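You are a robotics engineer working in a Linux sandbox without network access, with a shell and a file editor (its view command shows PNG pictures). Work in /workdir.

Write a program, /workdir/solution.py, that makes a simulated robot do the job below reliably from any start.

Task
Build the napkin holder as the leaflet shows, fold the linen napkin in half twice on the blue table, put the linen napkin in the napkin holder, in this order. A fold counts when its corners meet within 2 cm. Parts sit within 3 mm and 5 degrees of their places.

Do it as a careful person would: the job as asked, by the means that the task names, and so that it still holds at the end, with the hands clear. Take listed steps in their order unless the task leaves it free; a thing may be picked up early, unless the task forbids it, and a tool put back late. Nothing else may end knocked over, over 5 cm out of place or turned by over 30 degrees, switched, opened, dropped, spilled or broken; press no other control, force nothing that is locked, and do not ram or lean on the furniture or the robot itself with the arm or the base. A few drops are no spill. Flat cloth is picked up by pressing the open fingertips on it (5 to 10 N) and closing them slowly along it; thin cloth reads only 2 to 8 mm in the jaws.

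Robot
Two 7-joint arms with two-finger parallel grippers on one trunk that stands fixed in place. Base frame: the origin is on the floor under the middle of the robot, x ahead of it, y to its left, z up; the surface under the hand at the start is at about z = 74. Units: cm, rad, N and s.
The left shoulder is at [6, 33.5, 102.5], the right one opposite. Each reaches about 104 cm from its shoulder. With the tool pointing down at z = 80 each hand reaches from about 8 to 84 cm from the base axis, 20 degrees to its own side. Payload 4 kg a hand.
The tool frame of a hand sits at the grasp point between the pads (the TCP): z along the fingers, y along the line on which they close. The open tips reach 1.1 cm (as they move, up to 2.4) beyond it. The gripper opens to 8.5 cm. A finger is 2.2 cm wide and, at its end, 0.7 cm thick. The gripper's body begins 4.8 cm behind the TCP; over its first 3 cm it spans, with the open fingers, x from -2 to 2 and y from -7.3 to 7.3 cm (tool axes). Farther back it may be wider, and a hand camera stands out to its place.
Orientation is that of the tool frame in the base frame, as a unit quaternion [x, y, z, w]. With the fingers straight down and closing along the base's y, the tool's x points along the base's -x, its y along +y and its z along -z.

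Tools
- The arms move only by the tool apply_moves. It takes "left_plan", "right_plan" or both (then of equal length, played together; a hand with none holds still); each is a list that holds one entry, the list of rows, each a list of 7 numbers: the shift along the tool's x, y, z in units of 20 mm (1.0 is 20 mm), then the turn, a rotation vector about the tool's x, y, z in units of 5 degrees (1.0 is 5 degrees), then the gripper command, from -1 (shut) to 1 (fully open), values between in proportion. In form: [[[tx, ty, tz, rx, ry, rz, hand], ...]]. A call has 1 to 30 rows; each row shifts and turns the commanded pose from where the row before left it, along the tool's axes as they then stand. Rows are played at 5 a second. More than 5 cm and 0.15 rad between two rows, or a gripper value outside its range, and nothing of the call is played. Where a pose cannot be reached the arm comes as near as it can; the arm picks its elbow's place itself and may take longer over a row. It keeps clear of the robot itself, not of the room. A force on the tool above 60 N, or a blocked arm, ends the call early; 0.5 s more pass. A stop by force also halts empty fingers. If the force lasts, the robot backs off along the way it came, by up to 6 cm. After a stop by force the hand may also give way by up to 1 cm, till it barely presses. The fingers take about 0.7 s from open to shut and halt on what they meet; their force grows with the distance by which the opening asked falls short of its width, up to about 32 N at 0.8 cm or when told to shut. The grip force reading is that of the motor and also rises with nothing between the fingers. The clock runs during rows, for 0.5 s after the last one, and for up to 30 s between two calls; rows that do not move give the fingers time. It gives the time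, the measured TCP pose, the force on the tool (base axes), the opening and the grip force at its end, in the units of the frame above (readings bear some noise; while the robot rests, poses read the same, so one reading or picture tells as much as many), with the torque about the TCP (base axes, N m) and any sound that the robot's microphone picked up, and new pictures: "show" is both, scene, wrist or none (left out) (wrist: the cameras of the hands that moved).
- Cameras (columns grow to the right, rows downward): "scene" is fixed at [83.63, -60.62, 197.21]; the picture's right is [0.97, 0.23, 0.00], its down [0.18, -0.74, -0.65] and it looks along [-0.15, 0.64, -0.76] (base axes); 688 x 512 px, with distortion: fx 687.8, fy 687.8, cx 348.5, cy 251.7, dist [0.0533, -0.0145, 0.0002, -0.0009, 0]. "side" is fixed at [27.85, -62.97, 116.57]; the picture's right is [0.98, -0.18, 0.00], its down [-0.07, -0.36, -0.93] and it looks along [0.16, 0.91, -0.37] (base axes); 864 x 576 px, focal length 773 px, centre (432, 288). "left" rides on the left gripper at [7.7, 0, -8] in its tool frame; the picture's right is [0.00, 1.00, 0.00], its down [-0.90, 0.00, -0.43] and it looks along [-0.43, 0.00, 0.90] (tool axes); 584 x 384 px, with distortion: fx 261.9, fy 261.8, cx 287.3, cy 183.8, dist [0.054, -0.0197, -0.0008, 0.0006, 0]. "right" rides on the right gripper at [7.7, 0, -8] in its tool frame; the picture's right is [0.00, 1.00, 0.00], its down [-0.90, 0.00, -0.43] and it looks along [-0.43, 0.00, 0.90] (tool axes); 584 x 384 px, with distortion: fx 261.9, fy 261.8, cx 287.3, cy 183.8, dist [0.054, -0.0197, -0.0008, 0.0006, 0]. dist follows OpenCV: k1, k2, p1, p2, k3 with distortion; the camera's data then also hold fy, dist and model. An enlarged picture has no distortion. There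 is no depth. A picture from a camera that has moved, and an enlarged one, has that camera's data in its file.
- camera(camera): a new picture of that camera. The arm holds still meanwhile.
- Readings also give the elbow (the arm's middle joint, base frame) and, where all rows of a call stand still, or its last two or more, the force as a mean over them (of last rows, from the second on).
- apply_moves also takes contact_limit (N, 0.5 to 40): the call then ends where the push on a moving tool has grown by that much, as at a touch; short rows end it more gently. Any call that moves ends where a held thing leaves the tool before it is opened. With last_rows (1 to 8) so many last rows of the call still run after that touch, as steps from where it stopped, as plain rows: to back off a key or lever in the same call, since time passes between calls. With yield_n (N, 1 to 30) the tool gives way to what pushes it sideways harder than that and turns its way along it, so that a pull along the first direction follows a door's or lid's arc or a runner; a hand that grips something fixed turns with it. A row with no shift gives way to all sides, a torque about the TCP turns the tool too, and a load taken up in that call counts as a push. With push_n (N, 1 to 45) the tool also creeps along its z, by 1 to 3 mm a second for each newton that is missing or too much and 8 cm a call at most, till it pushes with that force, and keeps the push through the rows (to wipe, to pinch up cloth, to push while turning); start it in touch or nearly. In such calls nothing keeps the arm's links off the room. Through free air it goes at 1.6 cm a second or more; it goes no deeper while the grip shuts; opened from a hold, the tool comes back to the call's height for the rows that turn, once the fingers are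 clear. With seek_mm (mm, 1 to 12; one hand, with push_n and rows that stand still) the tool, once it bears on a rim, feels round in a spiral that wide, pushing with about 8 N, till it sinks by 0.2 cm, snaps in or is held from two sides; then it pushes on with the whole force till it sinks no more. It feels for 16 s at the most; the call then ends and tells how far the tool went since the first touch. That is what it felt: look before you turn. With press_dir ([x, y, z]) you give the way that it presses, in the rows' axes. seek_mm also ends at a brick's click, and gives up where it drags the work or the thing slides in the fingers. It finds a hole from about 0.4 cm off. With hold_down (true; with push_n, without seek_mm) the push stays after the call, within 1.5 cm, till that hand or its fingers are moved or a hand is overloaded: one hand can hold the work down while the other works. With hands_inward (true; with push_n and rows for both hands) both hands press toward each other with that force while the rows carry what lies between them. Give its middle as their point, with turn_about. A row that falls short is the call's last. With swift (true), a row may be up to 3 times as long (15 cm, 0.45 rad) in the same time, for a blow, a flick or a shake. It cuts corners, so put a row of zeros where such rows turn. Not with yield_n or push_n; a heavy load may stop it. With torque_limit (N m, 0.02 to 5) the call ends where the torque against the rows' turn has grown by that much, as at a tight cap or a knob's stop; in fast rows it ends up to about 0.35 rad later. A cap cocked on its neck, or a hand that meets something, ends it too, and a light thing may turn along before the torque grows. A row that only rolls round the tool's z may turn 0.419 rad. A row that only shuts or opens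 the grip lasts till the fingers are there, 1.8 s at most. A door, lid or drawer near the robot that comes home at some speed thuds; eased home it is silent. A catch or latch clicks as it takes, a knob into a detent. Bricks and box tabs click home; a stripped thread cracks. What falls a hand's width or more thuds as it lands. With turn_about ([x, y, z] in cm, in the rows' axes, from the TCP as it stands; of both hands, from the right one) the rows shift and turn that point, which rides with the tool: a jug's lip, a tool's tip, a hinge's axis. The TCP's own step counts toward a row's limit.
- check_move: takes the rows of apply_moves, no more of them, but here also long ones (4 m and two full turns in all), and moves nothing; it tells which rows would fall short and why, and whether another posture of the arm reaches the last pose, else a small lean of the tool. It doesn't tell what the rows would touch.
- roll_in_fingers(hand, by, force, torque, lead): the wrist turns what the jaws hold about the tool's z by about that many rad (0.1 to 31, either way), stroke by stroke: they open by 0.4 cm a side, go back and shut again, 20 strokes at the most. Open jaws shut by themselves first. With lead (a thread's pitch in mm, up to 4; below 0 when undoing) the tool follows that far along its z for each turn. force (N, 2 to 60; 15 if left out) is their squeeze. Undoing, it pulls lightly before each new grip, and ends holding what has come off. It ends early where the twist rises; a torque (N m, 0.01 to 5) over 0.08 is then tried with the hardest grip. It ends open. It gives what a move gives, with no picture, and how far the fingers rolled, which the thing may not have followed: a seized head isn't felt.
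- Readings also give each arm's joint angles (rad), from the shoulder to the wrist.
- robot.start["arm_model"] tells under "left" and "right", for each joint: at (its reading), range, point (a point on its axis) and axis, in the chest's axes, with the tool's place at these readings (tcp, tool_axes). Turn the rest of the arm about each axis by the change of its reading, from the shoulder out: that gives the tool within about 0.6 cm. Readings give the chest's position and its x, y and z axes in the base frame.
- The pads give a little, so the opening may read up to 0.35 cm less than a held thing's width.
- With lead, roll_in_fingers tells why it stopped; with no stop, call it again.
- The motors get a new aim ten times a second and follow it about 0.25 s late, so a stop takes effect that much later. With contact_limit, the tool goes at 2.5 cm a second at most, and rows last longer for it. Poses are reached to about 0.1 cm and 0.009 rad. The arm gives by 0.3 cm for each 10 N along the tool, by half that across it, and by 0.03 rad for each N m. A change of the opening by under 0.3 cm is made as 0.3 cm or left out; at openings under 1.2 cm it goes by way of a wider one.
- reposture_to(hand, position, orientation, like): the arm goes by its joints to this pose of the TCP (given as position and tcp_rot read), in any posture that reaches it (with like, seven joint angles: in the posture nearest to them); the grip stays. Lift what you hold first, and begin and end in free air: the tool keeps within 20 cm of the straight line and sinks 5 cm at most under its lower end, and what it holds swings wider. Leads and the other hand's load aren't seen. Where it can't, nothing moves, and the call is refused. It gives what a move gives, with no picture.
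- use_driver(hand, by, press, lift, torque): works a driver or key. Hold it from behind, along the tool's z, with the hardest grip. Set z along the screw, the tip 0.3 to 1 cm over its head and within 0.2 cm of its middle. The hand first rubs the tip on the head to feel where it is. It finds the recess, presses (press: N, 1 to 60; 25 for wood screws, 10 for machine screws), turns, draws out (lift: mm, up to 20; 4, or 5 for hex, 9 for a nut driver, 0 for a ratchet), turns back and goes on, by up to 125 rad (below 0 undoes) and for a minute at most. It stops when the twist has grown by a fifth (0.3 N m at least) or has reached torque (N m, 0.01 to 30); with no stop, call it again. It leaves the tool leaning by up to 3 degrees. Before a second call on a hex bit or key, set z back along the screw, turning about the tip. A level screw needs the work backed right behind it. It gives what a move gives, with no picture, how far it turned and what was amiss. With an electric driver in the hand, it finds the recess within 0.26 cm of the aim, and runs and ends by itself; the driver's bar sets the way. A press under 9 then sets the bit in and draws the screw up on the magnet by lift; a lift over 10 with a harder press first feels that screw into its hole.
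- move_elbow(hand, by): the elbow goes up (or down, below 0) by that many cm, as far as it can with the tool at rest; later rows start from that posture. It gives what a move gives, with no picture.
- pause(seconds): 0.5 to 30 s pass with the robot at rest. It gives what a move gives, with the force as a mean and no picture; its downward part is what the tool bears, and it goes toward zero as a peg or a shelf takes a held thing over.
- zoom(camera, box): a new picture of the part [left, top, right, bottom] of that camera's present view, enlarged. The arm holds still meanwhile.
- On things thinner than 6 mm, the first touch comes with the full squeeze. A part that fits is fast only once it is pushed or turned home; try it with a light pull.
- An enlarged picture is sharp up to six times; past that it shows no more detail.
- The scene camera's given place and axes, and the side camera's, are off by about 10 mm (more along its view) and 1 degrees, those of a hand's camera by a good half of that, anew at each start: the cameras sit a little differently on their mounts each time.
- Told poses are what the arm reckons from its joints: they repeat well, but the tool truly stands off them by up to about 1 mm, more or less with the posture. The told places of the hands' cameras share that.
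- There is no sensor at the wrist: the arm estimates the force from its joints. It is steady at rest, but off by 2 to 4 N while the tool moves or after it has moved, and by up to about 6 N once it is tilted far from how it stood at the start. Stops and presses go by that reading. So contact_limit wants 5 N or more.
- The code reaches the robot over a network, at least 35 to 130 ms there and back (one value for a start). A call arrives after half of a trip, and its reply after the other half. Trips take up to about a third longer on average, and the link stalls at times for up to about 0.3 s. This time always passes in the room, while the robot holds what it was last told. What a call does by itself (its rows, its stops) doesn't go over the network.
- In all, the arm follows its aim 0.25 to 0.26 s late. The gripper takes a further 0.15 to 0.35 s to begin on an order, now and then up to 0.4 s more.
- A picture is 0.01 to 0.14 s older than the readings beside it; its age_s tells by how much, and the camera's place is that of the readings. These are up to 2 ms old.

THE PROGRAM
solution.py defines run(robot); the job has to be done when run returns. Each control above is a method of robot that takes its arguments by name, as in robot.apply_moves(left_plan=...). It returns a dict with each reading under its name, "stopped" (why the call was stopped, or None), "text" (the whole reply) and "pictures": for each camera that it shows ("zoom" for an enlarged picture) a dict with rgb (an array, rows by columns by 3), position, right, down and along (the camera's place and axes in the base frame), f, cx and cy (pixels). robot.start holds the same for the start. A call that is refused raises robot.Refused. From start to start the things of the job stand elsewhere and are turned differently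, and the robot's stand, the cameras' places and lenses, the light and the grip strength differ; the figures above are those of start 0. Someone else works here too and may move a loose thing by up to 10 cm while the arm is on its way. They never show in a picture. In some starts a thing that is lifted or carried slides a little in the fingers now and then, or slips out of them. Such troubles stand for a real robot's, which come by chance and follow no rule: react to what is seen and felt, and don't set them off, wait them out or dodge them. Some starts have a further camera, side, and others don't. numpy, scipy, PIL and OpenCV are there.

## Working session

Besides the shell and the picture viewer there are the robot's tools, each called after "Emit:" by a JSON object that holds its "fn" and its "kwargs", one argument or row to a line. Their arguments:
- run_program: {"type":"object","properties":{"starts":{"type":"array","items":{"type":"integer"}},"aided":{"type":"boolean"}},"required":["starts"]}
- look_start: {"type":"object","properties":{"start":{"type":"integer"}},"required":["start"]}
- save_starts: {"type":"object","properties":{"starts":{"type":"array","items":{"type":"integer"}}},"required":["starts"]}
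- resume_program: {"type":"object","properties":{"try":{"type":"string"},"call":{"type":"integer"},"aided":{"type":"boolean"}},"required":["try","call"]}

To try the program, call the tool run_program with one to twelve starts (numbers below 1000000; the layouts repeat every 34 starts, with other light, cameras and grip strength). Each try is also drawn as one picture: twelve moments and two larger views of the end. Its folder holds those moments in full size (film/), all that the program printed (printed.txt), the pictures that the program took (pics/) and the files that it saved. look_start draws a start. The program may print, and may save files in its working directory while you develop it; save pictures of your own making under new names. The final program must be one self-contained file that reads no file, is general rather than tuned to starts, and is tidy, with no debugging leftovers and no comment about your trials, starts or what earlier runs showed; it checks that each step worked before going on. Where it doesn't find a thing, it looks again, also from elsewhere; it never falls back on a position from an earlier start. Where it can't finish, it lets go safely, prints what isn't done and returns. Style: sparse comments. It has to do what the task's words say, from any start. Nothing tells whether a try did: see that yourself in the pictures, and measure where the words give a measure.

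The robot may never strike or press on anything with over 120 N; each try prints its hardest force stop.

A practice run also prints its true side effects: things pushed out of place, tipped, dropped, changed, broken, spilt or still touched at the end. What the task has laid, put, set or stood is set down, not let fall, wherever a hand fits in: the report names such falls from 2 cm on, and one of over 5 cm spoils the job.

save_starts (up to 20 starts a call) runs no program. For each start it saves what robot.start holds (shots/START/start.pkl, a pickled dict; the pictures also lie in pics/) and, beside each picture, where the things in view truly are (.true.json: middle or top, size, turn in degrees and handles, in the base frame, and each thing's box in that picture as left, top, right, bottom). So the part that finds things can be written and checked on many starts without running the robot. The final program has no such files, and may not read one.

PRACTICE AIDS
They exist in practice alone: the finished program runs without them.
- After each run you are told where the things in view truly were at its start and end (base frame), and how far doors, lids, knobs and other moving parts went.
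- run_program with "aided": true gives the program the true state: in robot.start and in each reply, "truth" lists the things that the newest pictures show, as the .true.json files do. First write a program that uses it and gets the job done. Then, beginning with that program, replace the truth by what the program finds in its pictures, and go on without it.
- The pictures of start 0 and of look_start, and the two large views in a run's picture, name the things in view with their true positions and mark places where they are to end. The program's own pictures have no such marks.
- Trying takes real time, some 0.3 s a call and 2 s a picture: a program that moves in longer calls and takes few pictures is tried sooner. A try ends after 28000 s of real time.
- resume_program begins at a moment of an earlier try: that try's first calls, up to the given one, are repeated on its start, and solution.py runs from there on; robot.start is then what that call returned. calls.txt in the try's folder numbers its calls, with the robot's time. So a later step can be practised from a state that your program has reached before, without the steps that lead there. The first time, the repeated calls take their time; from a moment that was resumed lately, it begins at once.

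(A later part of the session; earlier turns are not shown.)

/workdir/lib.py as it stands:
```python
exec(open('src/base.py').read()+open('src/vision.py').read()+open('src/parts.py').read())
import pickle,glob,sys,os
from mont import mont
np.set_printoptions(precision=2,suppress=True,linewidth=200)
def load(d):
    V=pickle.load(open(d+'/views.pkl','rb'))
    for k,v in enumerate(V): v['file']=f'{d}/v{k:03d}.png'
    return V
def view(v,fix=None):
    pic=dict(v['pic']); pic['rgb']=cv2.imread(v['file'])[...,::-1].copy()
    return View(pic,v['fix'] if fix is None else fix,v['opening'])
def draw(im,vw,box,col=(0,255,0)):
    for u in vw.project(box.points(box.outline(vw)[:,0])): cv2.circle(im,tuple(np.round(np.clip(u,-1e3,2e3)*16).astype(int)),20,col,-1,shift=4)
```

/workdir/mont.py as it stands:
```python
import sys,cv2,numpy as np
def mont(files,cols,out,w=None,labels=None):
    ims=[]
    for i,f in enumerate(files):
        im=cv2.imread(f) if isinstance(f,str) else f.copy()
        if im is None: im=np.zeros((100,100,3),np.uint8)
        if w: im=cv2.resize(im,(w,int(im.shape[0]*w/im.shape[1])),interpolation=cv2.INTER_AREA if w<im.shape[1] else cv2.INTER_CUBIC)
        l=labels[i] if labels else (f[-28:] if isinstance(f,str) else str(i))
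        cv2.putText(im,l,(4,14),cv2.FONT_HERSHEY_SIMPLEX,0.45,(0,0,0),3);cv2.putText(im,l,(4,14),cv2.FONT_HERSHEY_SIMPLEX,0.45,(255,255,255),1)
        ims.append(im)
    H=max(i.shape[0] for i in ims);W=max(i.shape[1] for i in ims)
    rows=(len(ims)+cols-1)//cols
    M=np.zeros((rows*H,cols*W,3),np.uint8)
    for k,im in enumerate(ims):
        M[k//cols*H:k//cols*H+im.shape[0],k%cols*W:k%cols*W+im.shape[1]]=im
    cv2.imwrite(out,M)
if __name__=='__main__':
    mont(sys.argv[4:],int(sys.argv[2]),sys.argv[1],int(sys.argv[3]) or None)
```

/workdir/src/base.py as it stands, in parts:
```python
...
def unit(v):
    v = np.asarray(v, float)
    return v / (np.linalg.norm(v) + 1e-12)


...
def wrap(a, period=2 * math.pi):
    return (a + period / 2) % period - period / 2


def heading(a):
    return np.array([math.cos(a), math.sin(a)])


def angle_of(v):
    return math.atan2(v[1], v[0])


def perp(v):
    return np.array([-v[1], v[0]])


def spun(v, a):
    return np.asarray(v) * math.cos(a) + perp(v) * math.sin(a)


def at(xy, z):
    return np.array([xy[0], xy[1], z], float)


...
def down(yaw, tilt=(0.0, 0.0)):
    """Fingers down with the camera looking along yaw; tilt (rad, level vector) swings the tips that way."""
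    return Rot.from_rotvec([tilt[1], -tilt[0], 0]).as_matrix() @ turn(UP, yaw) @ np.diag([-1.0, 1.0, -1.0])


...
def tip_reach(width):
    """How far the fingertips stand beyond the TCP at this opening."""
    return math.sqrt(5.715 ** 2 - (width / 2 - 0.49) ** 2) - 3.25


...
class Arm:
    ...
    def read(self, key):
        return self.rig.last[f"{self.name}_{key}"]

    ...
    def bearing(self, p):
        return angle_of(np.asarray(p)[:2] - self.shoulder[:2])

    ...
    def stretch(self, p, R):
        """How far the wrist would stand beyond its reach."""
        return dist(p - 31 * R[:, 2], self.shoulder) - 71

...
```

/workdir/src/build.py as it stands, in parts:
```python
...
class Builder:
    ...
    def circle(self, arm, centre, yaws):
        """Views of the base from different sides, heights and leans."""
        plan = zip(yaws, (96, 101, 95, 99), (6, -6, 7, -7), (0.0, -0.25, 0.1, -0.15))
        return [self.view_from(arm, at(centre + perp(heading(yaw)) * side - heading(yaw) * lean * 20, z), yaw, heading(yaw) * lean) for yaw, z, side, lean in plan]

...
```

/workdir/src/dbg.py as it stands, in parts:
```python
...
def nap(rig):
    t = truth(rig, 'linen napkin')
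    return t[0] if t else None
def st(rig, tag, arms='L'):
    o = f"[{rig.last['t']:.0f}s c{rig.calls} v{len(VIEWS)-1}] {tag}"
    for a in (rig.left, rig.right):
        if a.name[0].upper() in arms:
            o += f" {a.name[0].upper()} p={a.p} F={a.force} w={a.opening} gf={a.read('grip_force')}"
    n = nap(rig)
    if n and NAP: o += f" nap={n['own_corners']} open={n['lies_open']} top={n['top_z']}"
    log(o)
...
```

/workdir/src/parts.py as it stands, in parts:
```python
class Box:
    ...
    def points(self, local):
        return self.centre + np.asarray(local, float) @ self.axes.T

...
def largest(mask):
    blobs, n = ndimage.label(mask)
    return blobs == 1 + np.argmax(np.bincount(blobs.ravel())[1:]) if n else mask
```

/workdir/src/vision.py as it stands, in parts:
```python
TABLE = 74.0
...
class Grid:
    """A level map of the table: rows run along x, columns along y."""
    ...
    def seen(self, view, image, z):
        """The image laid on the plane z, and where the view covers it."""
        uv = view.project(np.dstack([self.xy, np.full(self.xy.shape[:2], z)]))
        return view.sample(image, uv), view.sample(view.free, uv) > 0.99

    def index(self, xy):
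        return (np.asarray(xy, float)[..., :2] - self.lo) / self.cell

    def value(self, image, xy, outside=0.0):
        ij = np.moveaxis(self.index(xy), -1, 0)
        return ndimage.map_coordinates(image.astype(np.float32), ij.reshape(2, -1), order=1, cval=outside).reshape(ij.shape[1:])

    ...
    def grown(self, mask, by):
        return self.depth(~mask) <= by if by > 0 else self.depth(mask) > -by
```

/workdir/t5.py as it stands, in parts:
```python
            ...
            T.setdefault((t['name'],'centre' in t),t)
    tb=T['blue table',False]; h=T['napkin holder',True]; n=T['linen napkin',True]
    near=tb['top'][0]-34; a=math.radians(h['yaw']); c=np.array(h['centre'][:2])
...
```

```bash
cd /workdir; for r in 031 032 033; do echo "=== $r"; cat runs/${r}_start0/solution.py | sed -n '/^def run/,$p' | cut -c1-260; cut -c1-200 runs/${r}_start0/log.txt | grep -v '^  pinch' | head -40; done
```

```text
=== 031
def run(robot):
    rig = Rig(robot); L = rig.left; Rt = rig.right
    near=34.5; y0=27; L.width=Rt.width=2
    K=lambda t=None: KK(rig,t)
    def run_(ws,step): rig.move({L:[w[0] for w in ws],Rt:[w[1] for w in ws]},step=step)
    k=K()
    A,B=(k[1,:2]+k[2,:2])/2,(k[0,:2]+k[3,:2])/2; n=unit(B-A); u=perp(n); M=(A+B)/2
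    L.go((48,60,100),down(-H))
    pinch2(rig,{Rt:(M-u*16.0,angle_of(n)-H,side_lean(Rt,M-u*16,u,0.3)),L:(M-u*1.2,angle_of(n)-H,(0,0))},8.5,8,6,86)
    K('pinched'); L.look(); Rt.look(); log('calls',rig.calls)
    if min(L.opening,Rt.opening)<0.05: return
    Ln=dist(tip_of(L),tip_of(Rt))+0.1; log(Ln); r=tip_of(Rt)[:2]; a0=angle_of(u)
    def hold(c,a,h,back,sr=0.3,sl=0.0):
        u=heading(a); d=-perp(u)
        return lpose(L,at(np.array(c)+u*Ln,74+h),a-2*H,-d*back-u*sl), lpose(Rt,at(c,74+h),a-2*H,-d*back+u*sr)
    run_([hold(r,a0,8,0),hold(r,a0,19,0)],2); K('lifted'); L.look(); st(rig,'','LR')
    y1=28
    run_([hold((near-4,y1),H,19,0),hold((near-3,y1),H,8,0),hold((near+8,y1),H,5,0.2),hold((near+20,y1),H,1.5,0.4)],2); K('laid'); L.look(); Rt.look(); log('calls',rig.calls)
    d=np.array([1.0,0,0])
    rig.play({a:[(a.p+d*s,a.R,w) for s,w in ((0,0.8),(0,1.6),(0.2,2.2),(0.5,2.6),(0.8,2.6))] for a in (L,Rt)}); K('opened'); L.look(); Rt.look()
    rig.move({a:[(a.p+d*3+UP*1.5,None),(a.p+d*5+UP*4,None),(a.p+d*5+UP*12,None)] for a in (L,Rt)},step=1.2); k=K('up'); L.look(); Rt.look(); log('spread',spread(k),'calls',rig.calls)
[452s c8 v-1] pinched nap=[[67.3, 42.2, 74.1], [39.4, 42.7, 74.5], [38.6, 41.8, 74.3], [67.2, 42.5, 74.1]] open=0.4 top=77.1
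calls 10
13.124790294251278
[455s c12 v1] lifted nap=[[52.5, 41.3, 78.2], [51.9, 43.3, 79.4], [54.3, 35.9, 74.5], [55.4, 35.8, 74.5]] open=0.08 top=95.4
[455s c13 v2]  L p=[53.32 41.17 94.98] F=[ 1.6 -3.6  0.5] w=1.05 gf=32.1 R p=[53.08 27.22 94.33] F=[-0.6  4.4 -0.6] w=0.27 gf=31.8 nap=[[52.8, 41.6, 78.2], [52.0, 43.2, 79.3], [53.6, 36.0, 74.5], [54.
[463s c16 v2] laid nap=[[40.8, 40.9, 74.1], [40.7, 41.7, 74.3], [36.6, 34.6, 74.6], [36.6, 34.9, 74.2]] open=0.22 top=78.6
calls 18
[467s c20 v4] opened nap=[[40.8, 40.9, 74.2], [40.8, 41.9, 74.3], [36.6, 34.6, 74.7], [36.5, 34.9, 74.2]] open=0.25 top=77.2
[469s c24 v6] up nap=[[40.8, 40.9, 74.2], [40.8, 41.9, 74.3], [36.6, 34.6, 74.7], [36.5, 34.9, 74.2]] open=0.26 top=77.2
spread 8.431488599292532 calls 26
=== 032
def run(robot):
    rig = Rig(robot); L = rig.left; Rt = rig.right
    L.fix=np.array([0.056,-0.153,-0.112,0.0028,-0.0055,-0.0047])
    near=34.5; y0=27; L.width=Rt.width=2
    K=lambda t=None: KK(rig,t)
    def run_(ws,step): rig.move({L:[w[0] for w in ws],Rt:[w[1] for w in ws]},step=step)
    def see():
        L.width=8.5
        rig.move({L:[(at(L.p,max(L.p[2],86)),None),overhead(L,np.array([53,35.]),-H,34)],Rt:[(at(Rt.p,max(Rt.p[2],86)),None),((44,6,92),down(-H,(0,0.3)))]})
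        return table_outline([L.look()],near,22.5)
    trials=[(0.4,0,3),(-0.4,0,3),(0.8,0,3),(0.4,0,3),(0,0.3,3),(0,0,1),(0.8,0,3),(0.4,0,3),(-0.4,0,3),(0.4,0.25,3),(0.4,0,1),(0.6,0,3)]
    for t,(lean,ob,rows) in enumerate(trials):
        o=see(); M,n,length,width=o.frame(np.array([1.0,0])); u=perp(n)
        if t and t%3==0:
            A,B=o.farthest(-n-u),o.farthest(n-u)
            log('restore',A,B,length,width)
            pinch2(rig,{Rt:(A+n*1.3+u*2.4,-2*H,(0,0)),L:(B-n*0.8+u*2.4,-2*H,(0.0,0))},4.4,8,3,86)
            Ln=dist(tip_of(L),tip_of(Rt)); r=tip_of(Rt)[:2]
            def hold(c,l,h,back,sr=0.15,sl=-0.15):
                u=heading(0); d=-perp(u)
                return lpose(L,at(np.array(c)+u*l,74+h),-2*H,-d*back-u*sl), lpose(Rt,at(c,74+h),-2*H,-d*back+u*sr)
            x0=near+2.5; y1=28; l=33.2
            run_([hold(r+[0,3],Ln,8,0),hold((x0,y1+16),l,21,0.2),hold((x0,y1+24),l,21,0.3),hold((x0,y1+22),l,17,0.3),hold((x0,y1+15),l,13,0.3),hold((x0,y1+7),l,6,0.3),hold((x0,y1),l,1.6,0.3)],2.5)
            d=np.array([0,-1.0,0])
            rig.play({a:[(a.p+d*s,a.R,w) for s,w in ((0,0.8),(0.2,1.4),(0.5,1.8),(0.8,2),(1.0,2))] for a in (L,Rt)})
            rig.move({a:[(a.p+d*2+UP*1.5,None),(a.p+d*3+UP*12,None)] for a in (L,Rt)},step=1.5); K('relaid')
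            o=see(); M,n,length,width=o.frame(np.array([1.0,0])); u=perp(n)
        c=M+n*(0,-8.8,8.8)[t%3]; hl,hr=o.hem(c,u,2),o.hem(c,-u,2)
        log('TRIAL',t,lean,ob,rows,'size %.1f %.1f'%(length,width),hl,hr,len(VIEWS))
        pinch2(rig,{Rt:(hr+u*1.2,angle_of(n)-H,side_lean(Rt,hr,u,0.3)),L:(hl-u*(2.0 if lean<0 else 1.1),angle_of(n)-H+ob,-u*lean)},5,8,rows,86)
        for fix in ('re','tilt','roll'):
            if L.opening<0.8: break
            p,R=L.p,L.R; tip=tip_of(L)
            L.go(p+UP*0.2,R,width=1.7); R2={'re':R,'tilt':turn(R[:,0],0.4)@R,'roll':turn(R[:,2],0.5)@R}[fix]
            L.go(tip+UP*(0.5 if fix=='tilt' else 0.1)-R2[:,2]*2.45,R2); L.grip(0); L.grip(0); w=L.opening; L.go(p,R); log('   ',fix,w,L.opening)
        rig.move({a:[(a.p+UP*3,None)] for a in (L,Rt)},step=1.5); L.look(); log('   lifted',L.opening,Rt.opening,L.read('grip_force'))
        rig.move({a:[(a.p-UP*2.6,None)] for a in (L,Rt)},step=1.5)
        rig.play({a:[(a.p,a.R,3)]*3 for a in (L,Rt)})
    st(rig,'end','')
TRIAL 0 0.4 0 3 size 36.4 18.4 [53.35 42.95] [53.03 24.79] 1
   lifted 0.36 0.23 7.6
TRIAL 1 -0.4 0 3 size 33.8 18.4 [44.74 42.95] [45.04 24.94] 3
   lifted 0.23 0.23 31.6
=== 033
def run(robot):
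    rig = Rig(robot); L = rig.left; Rt = rig.right
    L.fix=np.array([0.056,-0.153,-0.112,0.0028,-0.0055,-0.0047])
    near=34.5; y0=27; L.width=Rt.width=2
    K=lambda t=None: KK(rig,t)
    def run_(ws,step): rig.move({L:[w[0] for w in ws],Rt:[w[1] for w in ws]},step=step)
    def see():
        L.width=8.5
        rig.move({L:[(at(L.p,max(L.p[2],86)),None),overhead(L,np.array([53,35.]),-H,38)],Rt:[(at(Rt.p,max(Rt.p[2],86)),None),((38,-4,92),down(-H,(0,0.2)))]})
        return table_outline([L.look()],near,22.5)
    trials=[(0.3,0,3),(0.8,0,3),(-0.4,0,3),(0.4,0,3),(0,0.3,3),(0,0,1),(0.8,0,3),(0.4,0,3),(-0.4,0,3),(0.4,0.25,3),(0.4,0,1),(0.6,0,3)]
    for t,(lean,ob,rows) in enumerate(trials):
        o=see(); M,n,length,width=o.frame(np.array([1.0,0])); u=perp(n)
        if t and t%3==0:
            A,B=o.farthest(-n-u),o.farthest(n-u)
            log('restore',A,B,length,width)
            pinch2(rig,{Rt:(A+n*1.3+u*2.4,-2*H,(0,0)),L:(B-n*0.8+u*2.4,-2*H,(0.0,0))},4.4,8,3,86)
            Ln=dist(tip_of(L),tip_of(Rt)); r=tip_of(Rt)[:2]
            def hold(c,l,h,back,sr=0.15,sl=-0.15):
                u=heading(0); d=-perp(u)
                return lpose(L,at(np.array(c)+u*l,74+h),-2*H,-d*back-u*sl), lpose(Rt,at(c,74+h),-2*H,-d*back+u*sr)
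            x0=near+2.5; y1=28; l=33.2
            run_([hold(r+[0,3],Ln,8,0),hold((x0,y1+16),l,21,0.2),hold((x0,y1+24),l,21,0.3),hold((x0,y1+22),l,17,0.3),hold((x0,y1+15),l,13,0.3),hold((x0,y1+7),l,6,0.3),hold((x0,y1),l,1.6,0.3)],2.5)
            d=np.array([0,-1.0,0])
            rig.play({a:[(a.p+d*s,a.R,w) for s,w in ((0,0.8),(0.2,1.4),(0.5,1.8),(0.8,2),(1.0,2))] for a in (L,Rt)})
            rig.move({a:[(a.p+d*2+UP*1.5,None),(a.p+d*3+UP*12,None)] for a in (L,Rt)},step=1.5); K('relaid')
            o=see(); M,n,length,width=o.frame(np.array([1.0,0])); u=perp(n)
        c=M+n*(0,-8.8,8.8)[t%3]; hl,hr=o.hem(c,u,2),o.hem(c,-u,2)
        log('TRIAL',t,lean,ob,rows,'size %.1f %.1f'%(length,width),hl,hr,len(VIEWS))
        pinch2(rig,{Rt:(hr+u*1.2,angle_of(n)-H,side_lean(Rt,hr,u,0.3)),L:(hl-u*(2.0 if lean<0 else 1.1),angle_of(n)-H+ob,-u*lean)},5,8,rows,86)
        for fix in ('re','tilt','roll'):
            if L.opening<0.8: break
            p,R=L.p,L.R; tip=tip_of(L)
            L.go(p+UP*0.2,R,width=1.7); R2={'re':R,'tilt':turn(R[:,0],0.4)@R,'roll':turn(R[:,2],0.5)@R}[fix]
            L.go(tip+UP*(0.5 if fix=='tilt' else 0.1)-R2[:,2]*2.45,R2); L.grip(0); L.grip(0); w=L.opening; L.go(p,R); log('   ',fix,w,L.opening)
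        rig.move({a:[(a.p+UP*3,None)] for a in (L,Rt)},step=1.5); L.look(); log('   lifted',L.opening,Rt.opening,L.read('grip_force'))
        rig.move({a:[(a.p-UP*2.6,None)] for a in (L,Rt)},step=1.5)
        rig.play({a:[(a.p,a.R,3)]*3 for a in (L,Rt)})
    st(rig,'end','')
TRIAL 0 0.3 0 3 size 36.4 18.6 [53.3  42.97] [53.05 24.65] 1
    re 1.07 1.07
    tilt 1.11 1.11
    roll 1.01 0.97
   lifted 0.97 0.23 32.1
TRIAL 1 0.8 0 3 size 32.3 18.7 [44.39 42.35] [44.76 24.06] 3
   lifted 0.27 0.27 32.0
TRIAL 2 -0.4 0 3 size 31.9 18.6 [62.24 42.78] [62.44 24.65] 5
    re 1.05 1.05
    tilt 1.07 1.07
    roll 0.23 0.23
   lifted 0.23 0.23 31.8
restore [39.02 24.57] [67.96 25.37] 31.862483028413543 18.759122987767842
[573s c75 v6] relaid nap=[[71.2, 40.6, 74.1], [36.9, 41.3, 75.0], [35.9, 41.0, 74.5], [69.4, 39.3, 74.1]] open=0.48 top=76.3
TRIAL 3 0.4 0 3 size 37.1 17.1 [53.64 41.18] [53.34 24.24] 8
    re 1.05 1.05
    tilt 0.36 0.36
   lifted 0.32 0.27 3.8
TRIAL 4 0 0.3 3 size 33.5 18.4 [45.21 42.1 ] [44.83 24.5 ] 10
   lifted 0.27 0.23 32.1
TRIAL 5 0 0 1 size 32.1 18.5 [63.47 41.9 ] [63.07 24.42] 12
    re 1.07 1.07
    tilt 1.07 1.07
    roll 0.32 0.32
   lifted 0.32 0.27 10.2
restore [38.81 25.35] [68.54 25.05] 30.93165703419033 18.412218283835287
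[710s c145 v13] relaid nap=[[70.8, 41.0, 74.3], [36.2, 41.2, 75.0], [35.3, 41.1, 74.6], [69.2, 39.9, 74.1]] open=0.49 top=75.7
TRIAL 6 0.8 0 3 size 36.7 17.1 [53.18 41.45] [53.18 24.35] 15
   lifted 0.36 0.27 6.2
TRIAL 7 0.4 0 3 size 33.8 18.7 [44.36 41.61] [44.85 24.16] 17
    re 1.07 1.07
    tilt 1.07 1.07
    roll 1.07 1.07
   lifted 1.07 0.27 28.9
TRIAL 8 -0.4 0 3 size 33.0 18.9 [62.21 42.23] [62.72 24.05] 19
   lifted 0.27 0.17 32.7
restore [37.79 24.9 ] [68.83 25.49] 31.63920363312119 18.675161894582644
[833s c205 v20] relaid nap=[[70.9, 41.2, 74.2], [36.0, 41.1, 74.8], [35.3, 41.0, 74.4], [69.3, 40.0, 74.1]] open=0.45 top=76.8
TRIAL 9 0.4 0.25 3 size 36.5 17.0 [53.39 41.6 ] [53.03 25.28] 22
   lifted 0.23 0.23 31.2
```

```bash
cd /workdir; cat > src/cloth.py <<'E'


SIDE = 35.5
QUARTER = math.pi / 2
X, Y = np.eye(2)


def tip_of(arm):
    return arm.p + arm.R[:, 2] * tip_reach(arm.opening)


def tip_pose(arm, tip, yaw, lean=(0.0, 0.0), way=None):
    """The pose with the shut fingertips at tip, leaning as given and then this way as far as the reach requires."""
    tip = np.asarray(tip, float)
    way = heading(arm.bearing(tip)) if way is None else way
    for a in np.arange(0, 1.3, 0.02):
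        R = down(yaw, np.asarray(lean) + way * a)
        if arm.stretch(tip - R[:, 2] * tip_reach(0), R) < -1:
            break
    return tip - R[:, 2] * tip_reach(0), R


def pinch_pose(arm, spot, yaw, width, least=0.0):
    """Open fingertips on the spot; the hand leans about the line on which they close, so that both touch."""
    outward = heading(yaw) @ heading(arm.bearing(spot))
    way = heading(yaw) * np.sign(outward) if abs(outward) > 0.4 or least else heading(arm.bearing(spot))
    R = tip_pose(arm, spot, yaw, way * least, way)[1]
    low_edge = at(R[:2, 0] * np.clip(-R[2, 0] * 8, -1, 1), -1.1 * abs(R[2, 0]) - (width / 2 + 0.5) * abs(R[2, 1]))
    return spot - low_edge - R[:, 2] * tip_reach(width), R


def overhead(arm, centre, height, yaw=-QUARTER):
    """The pose from which the hand's camera has this point of the table in the middle of its free field."""
    for a in np.arange(0, 0.8, 0.02):
        R = down(yaw, heading(arm.bearing(centre)) * a)
        ray = R @ [-0.25, 0, 0.99]
        p = at(centre, TABLE) + ray * height / ray[2] - R @ [7.7, 0, -8]
        if arm.stretch(p, R) < -1:
            break
    return p, R


def yellow(view):
    return np.clip((view.warm - np.interp(view.light, (480, 700), (0.3, 0.03))) / 0.05, -1, 1).astype(np.float32)


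class Outline:
    """The napkin's outline on a level plane, anticlockwise in steps of STEP."""
    STEP = 0.2

    def __init__(self, grid, mask, known):
        contours, _ = cv2.findContours(mask.astype(np.uint8), cv2.RETR_EXTERNAL, cv2.CHAIN_APPROX_NONE)
        line = max(contours, key=cv2.contourArea)[:, 0, ::-1] * grid.cell + grid.lo
        line = ndimage.gaussian_filter1d(line, 1.0, axis=0, mode="wrap")
        area = cv2.contourArea(line.astype(np.float32), True)
        line = np.vstack([line, line[:1]])[::1 if area > 0 else -1]
        run = np.r_[0, np.cumsum(np.linalg.norm(np.diff(line, axis=0), axis=1))]
        self.points = np.stack([np.interp(np.arange(0, run[-1], self.STEP), run, c) for c in line.T], 1)
        self.area, self.centre = abs(area), grid.xy[mask].mean(0)
        self.seen = grid.value(grid.grown(~known, 0.45), self.points, 1) < 0.5

    def along(self, k, by):
        return self.points[(k + np.round(np.asarray(by) / self.STEP).astype(int)) % len(self.points)]

    def inward(self, k):
        return perp(unit(self.along(k, 1.2) - self.along(k, -1.2)))

    def straight(self, k, sense, slack=0.35):
        """How far the outline runs straight from point k, and in which direction."""
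        for length in np.arange(2.0, 40, 0.4):
            line = self.along(k, sense * np.arange(0.8, length + 0.5, self.STEP))
            way = unit(line[-1] - line[0])
            if np.abs((line - line[0]) @ perp(way)).max() > slack or not self.seen[(k + sense * int(length / self.STEP)) % len(self.seen)]:
                break
        return length, unit(self.along(k, sense * min(length, 8)) - self.along(k, sense * 0.8))

    def corners(self):
        """Convex corners as (score, index); a square one between straight hems scores most."""
        ahead, behind = (np.roll(self.points, -s * 12, 0) - self.points for s in (1, -1))
        bend = wrap(np.arctan2(*ahead.T[::-1]) - np.arctan2(*-behind.T[::-1]))
        found = []
        for k in np.flatnonzero((bend == ndimage.maximum_filter1d(bend, 21, mode="wrap")) & (bend > 0.7) & self.seen):
            (a, one), (b, other) = self.straight(k, 1), self.straight(k, -1)
            found.append((min(a, b, 7) + 0.3 * min(max(a, b), 12) - 6 * abs(one @ other), k))
        return sorted(found, reverse=True)

    def farthest(self, way):
        return int(np.argmax(self.points @ way))

    def hem(self, through, way, half=2.0):
        """Where the outline crosses the line through a point, going this way."""
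        d = self.points - through
        along = (d @ way)[(np.abs(d @ perp(way)) < half) & (d @ way > 0)]
        return through + way * np.median(along[along > along.max() - 2.5])

    def frame(self, way):
        """The middle, the axis nearest to this way and the two extents of the enclosing rectangle."""
        centre, _, degrees = cv2.minAreaRect(self.points.astype(np.float32))
        axis = spun(way, wrap(math.radians(degrees) - angle_of(way), QUARTER))
        return np.array(centre), axis, np.ptp(self.points @ axis), np.ptp(self.points @ perp(axis))
E
cat > t6.py <<'E'
from lib import *
exec(open('src/cloth.py').read())
ims=[];lab=[]
for d in sorted(glob.glob('runs/016_start*')):
    V=load(d)[:3]; views=[view(v) for v in V]
    T=V[0]['truth']; near=[t for t in T if t['name']=='blue table'][0]['top'][0]-34
    G=Grid((near-1,58),(near+42,102),0.15)
    Ls=[G.seen(v,yellow(v),74.15) for v in views]
    lo=np.min([np.where(ok,m,1) for m,ok in Ls],0); known=(sum(ok for _,ok in Ls)>0)&(G.xy[...,0]>near+0.9)
    o=Outline(G,largest(G.grown(G.grown((lo>0)&known,-0.3),0.3)),known)
    im=np.ascontiguousarray(G.seen(views[0],views[0].rgb,74.15)[0][...,::-1]); im=cv2.resize(im,None,fx=2,fy=2)
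    px=lambda p: tuple((G.index(p)[::-1]*2).astype(int))
    for p in o.points: cv2.circle(im,px(p),1,(0,255,0),-1)
    for s,k in o.corners()[:3]:
        cv2.putText(im,f'{s:.1f} {o.straight(k,1)[0]:.0f} {o.straight(k,-1)[0]:.0f}',px(o.points[k]),0,0.5,(255,255,255),2)
    for c in [t for t in T if t['name']=='linen napkin'][0]['own_corners']: cv2.circle(im,px(c),4,(0,0,255),-1)
    ims.append(im); lab.append(d)
mont(ims,4,'v/a.jpg',460,lab)
E
python3 t6.py
```

```text
(no output)
```

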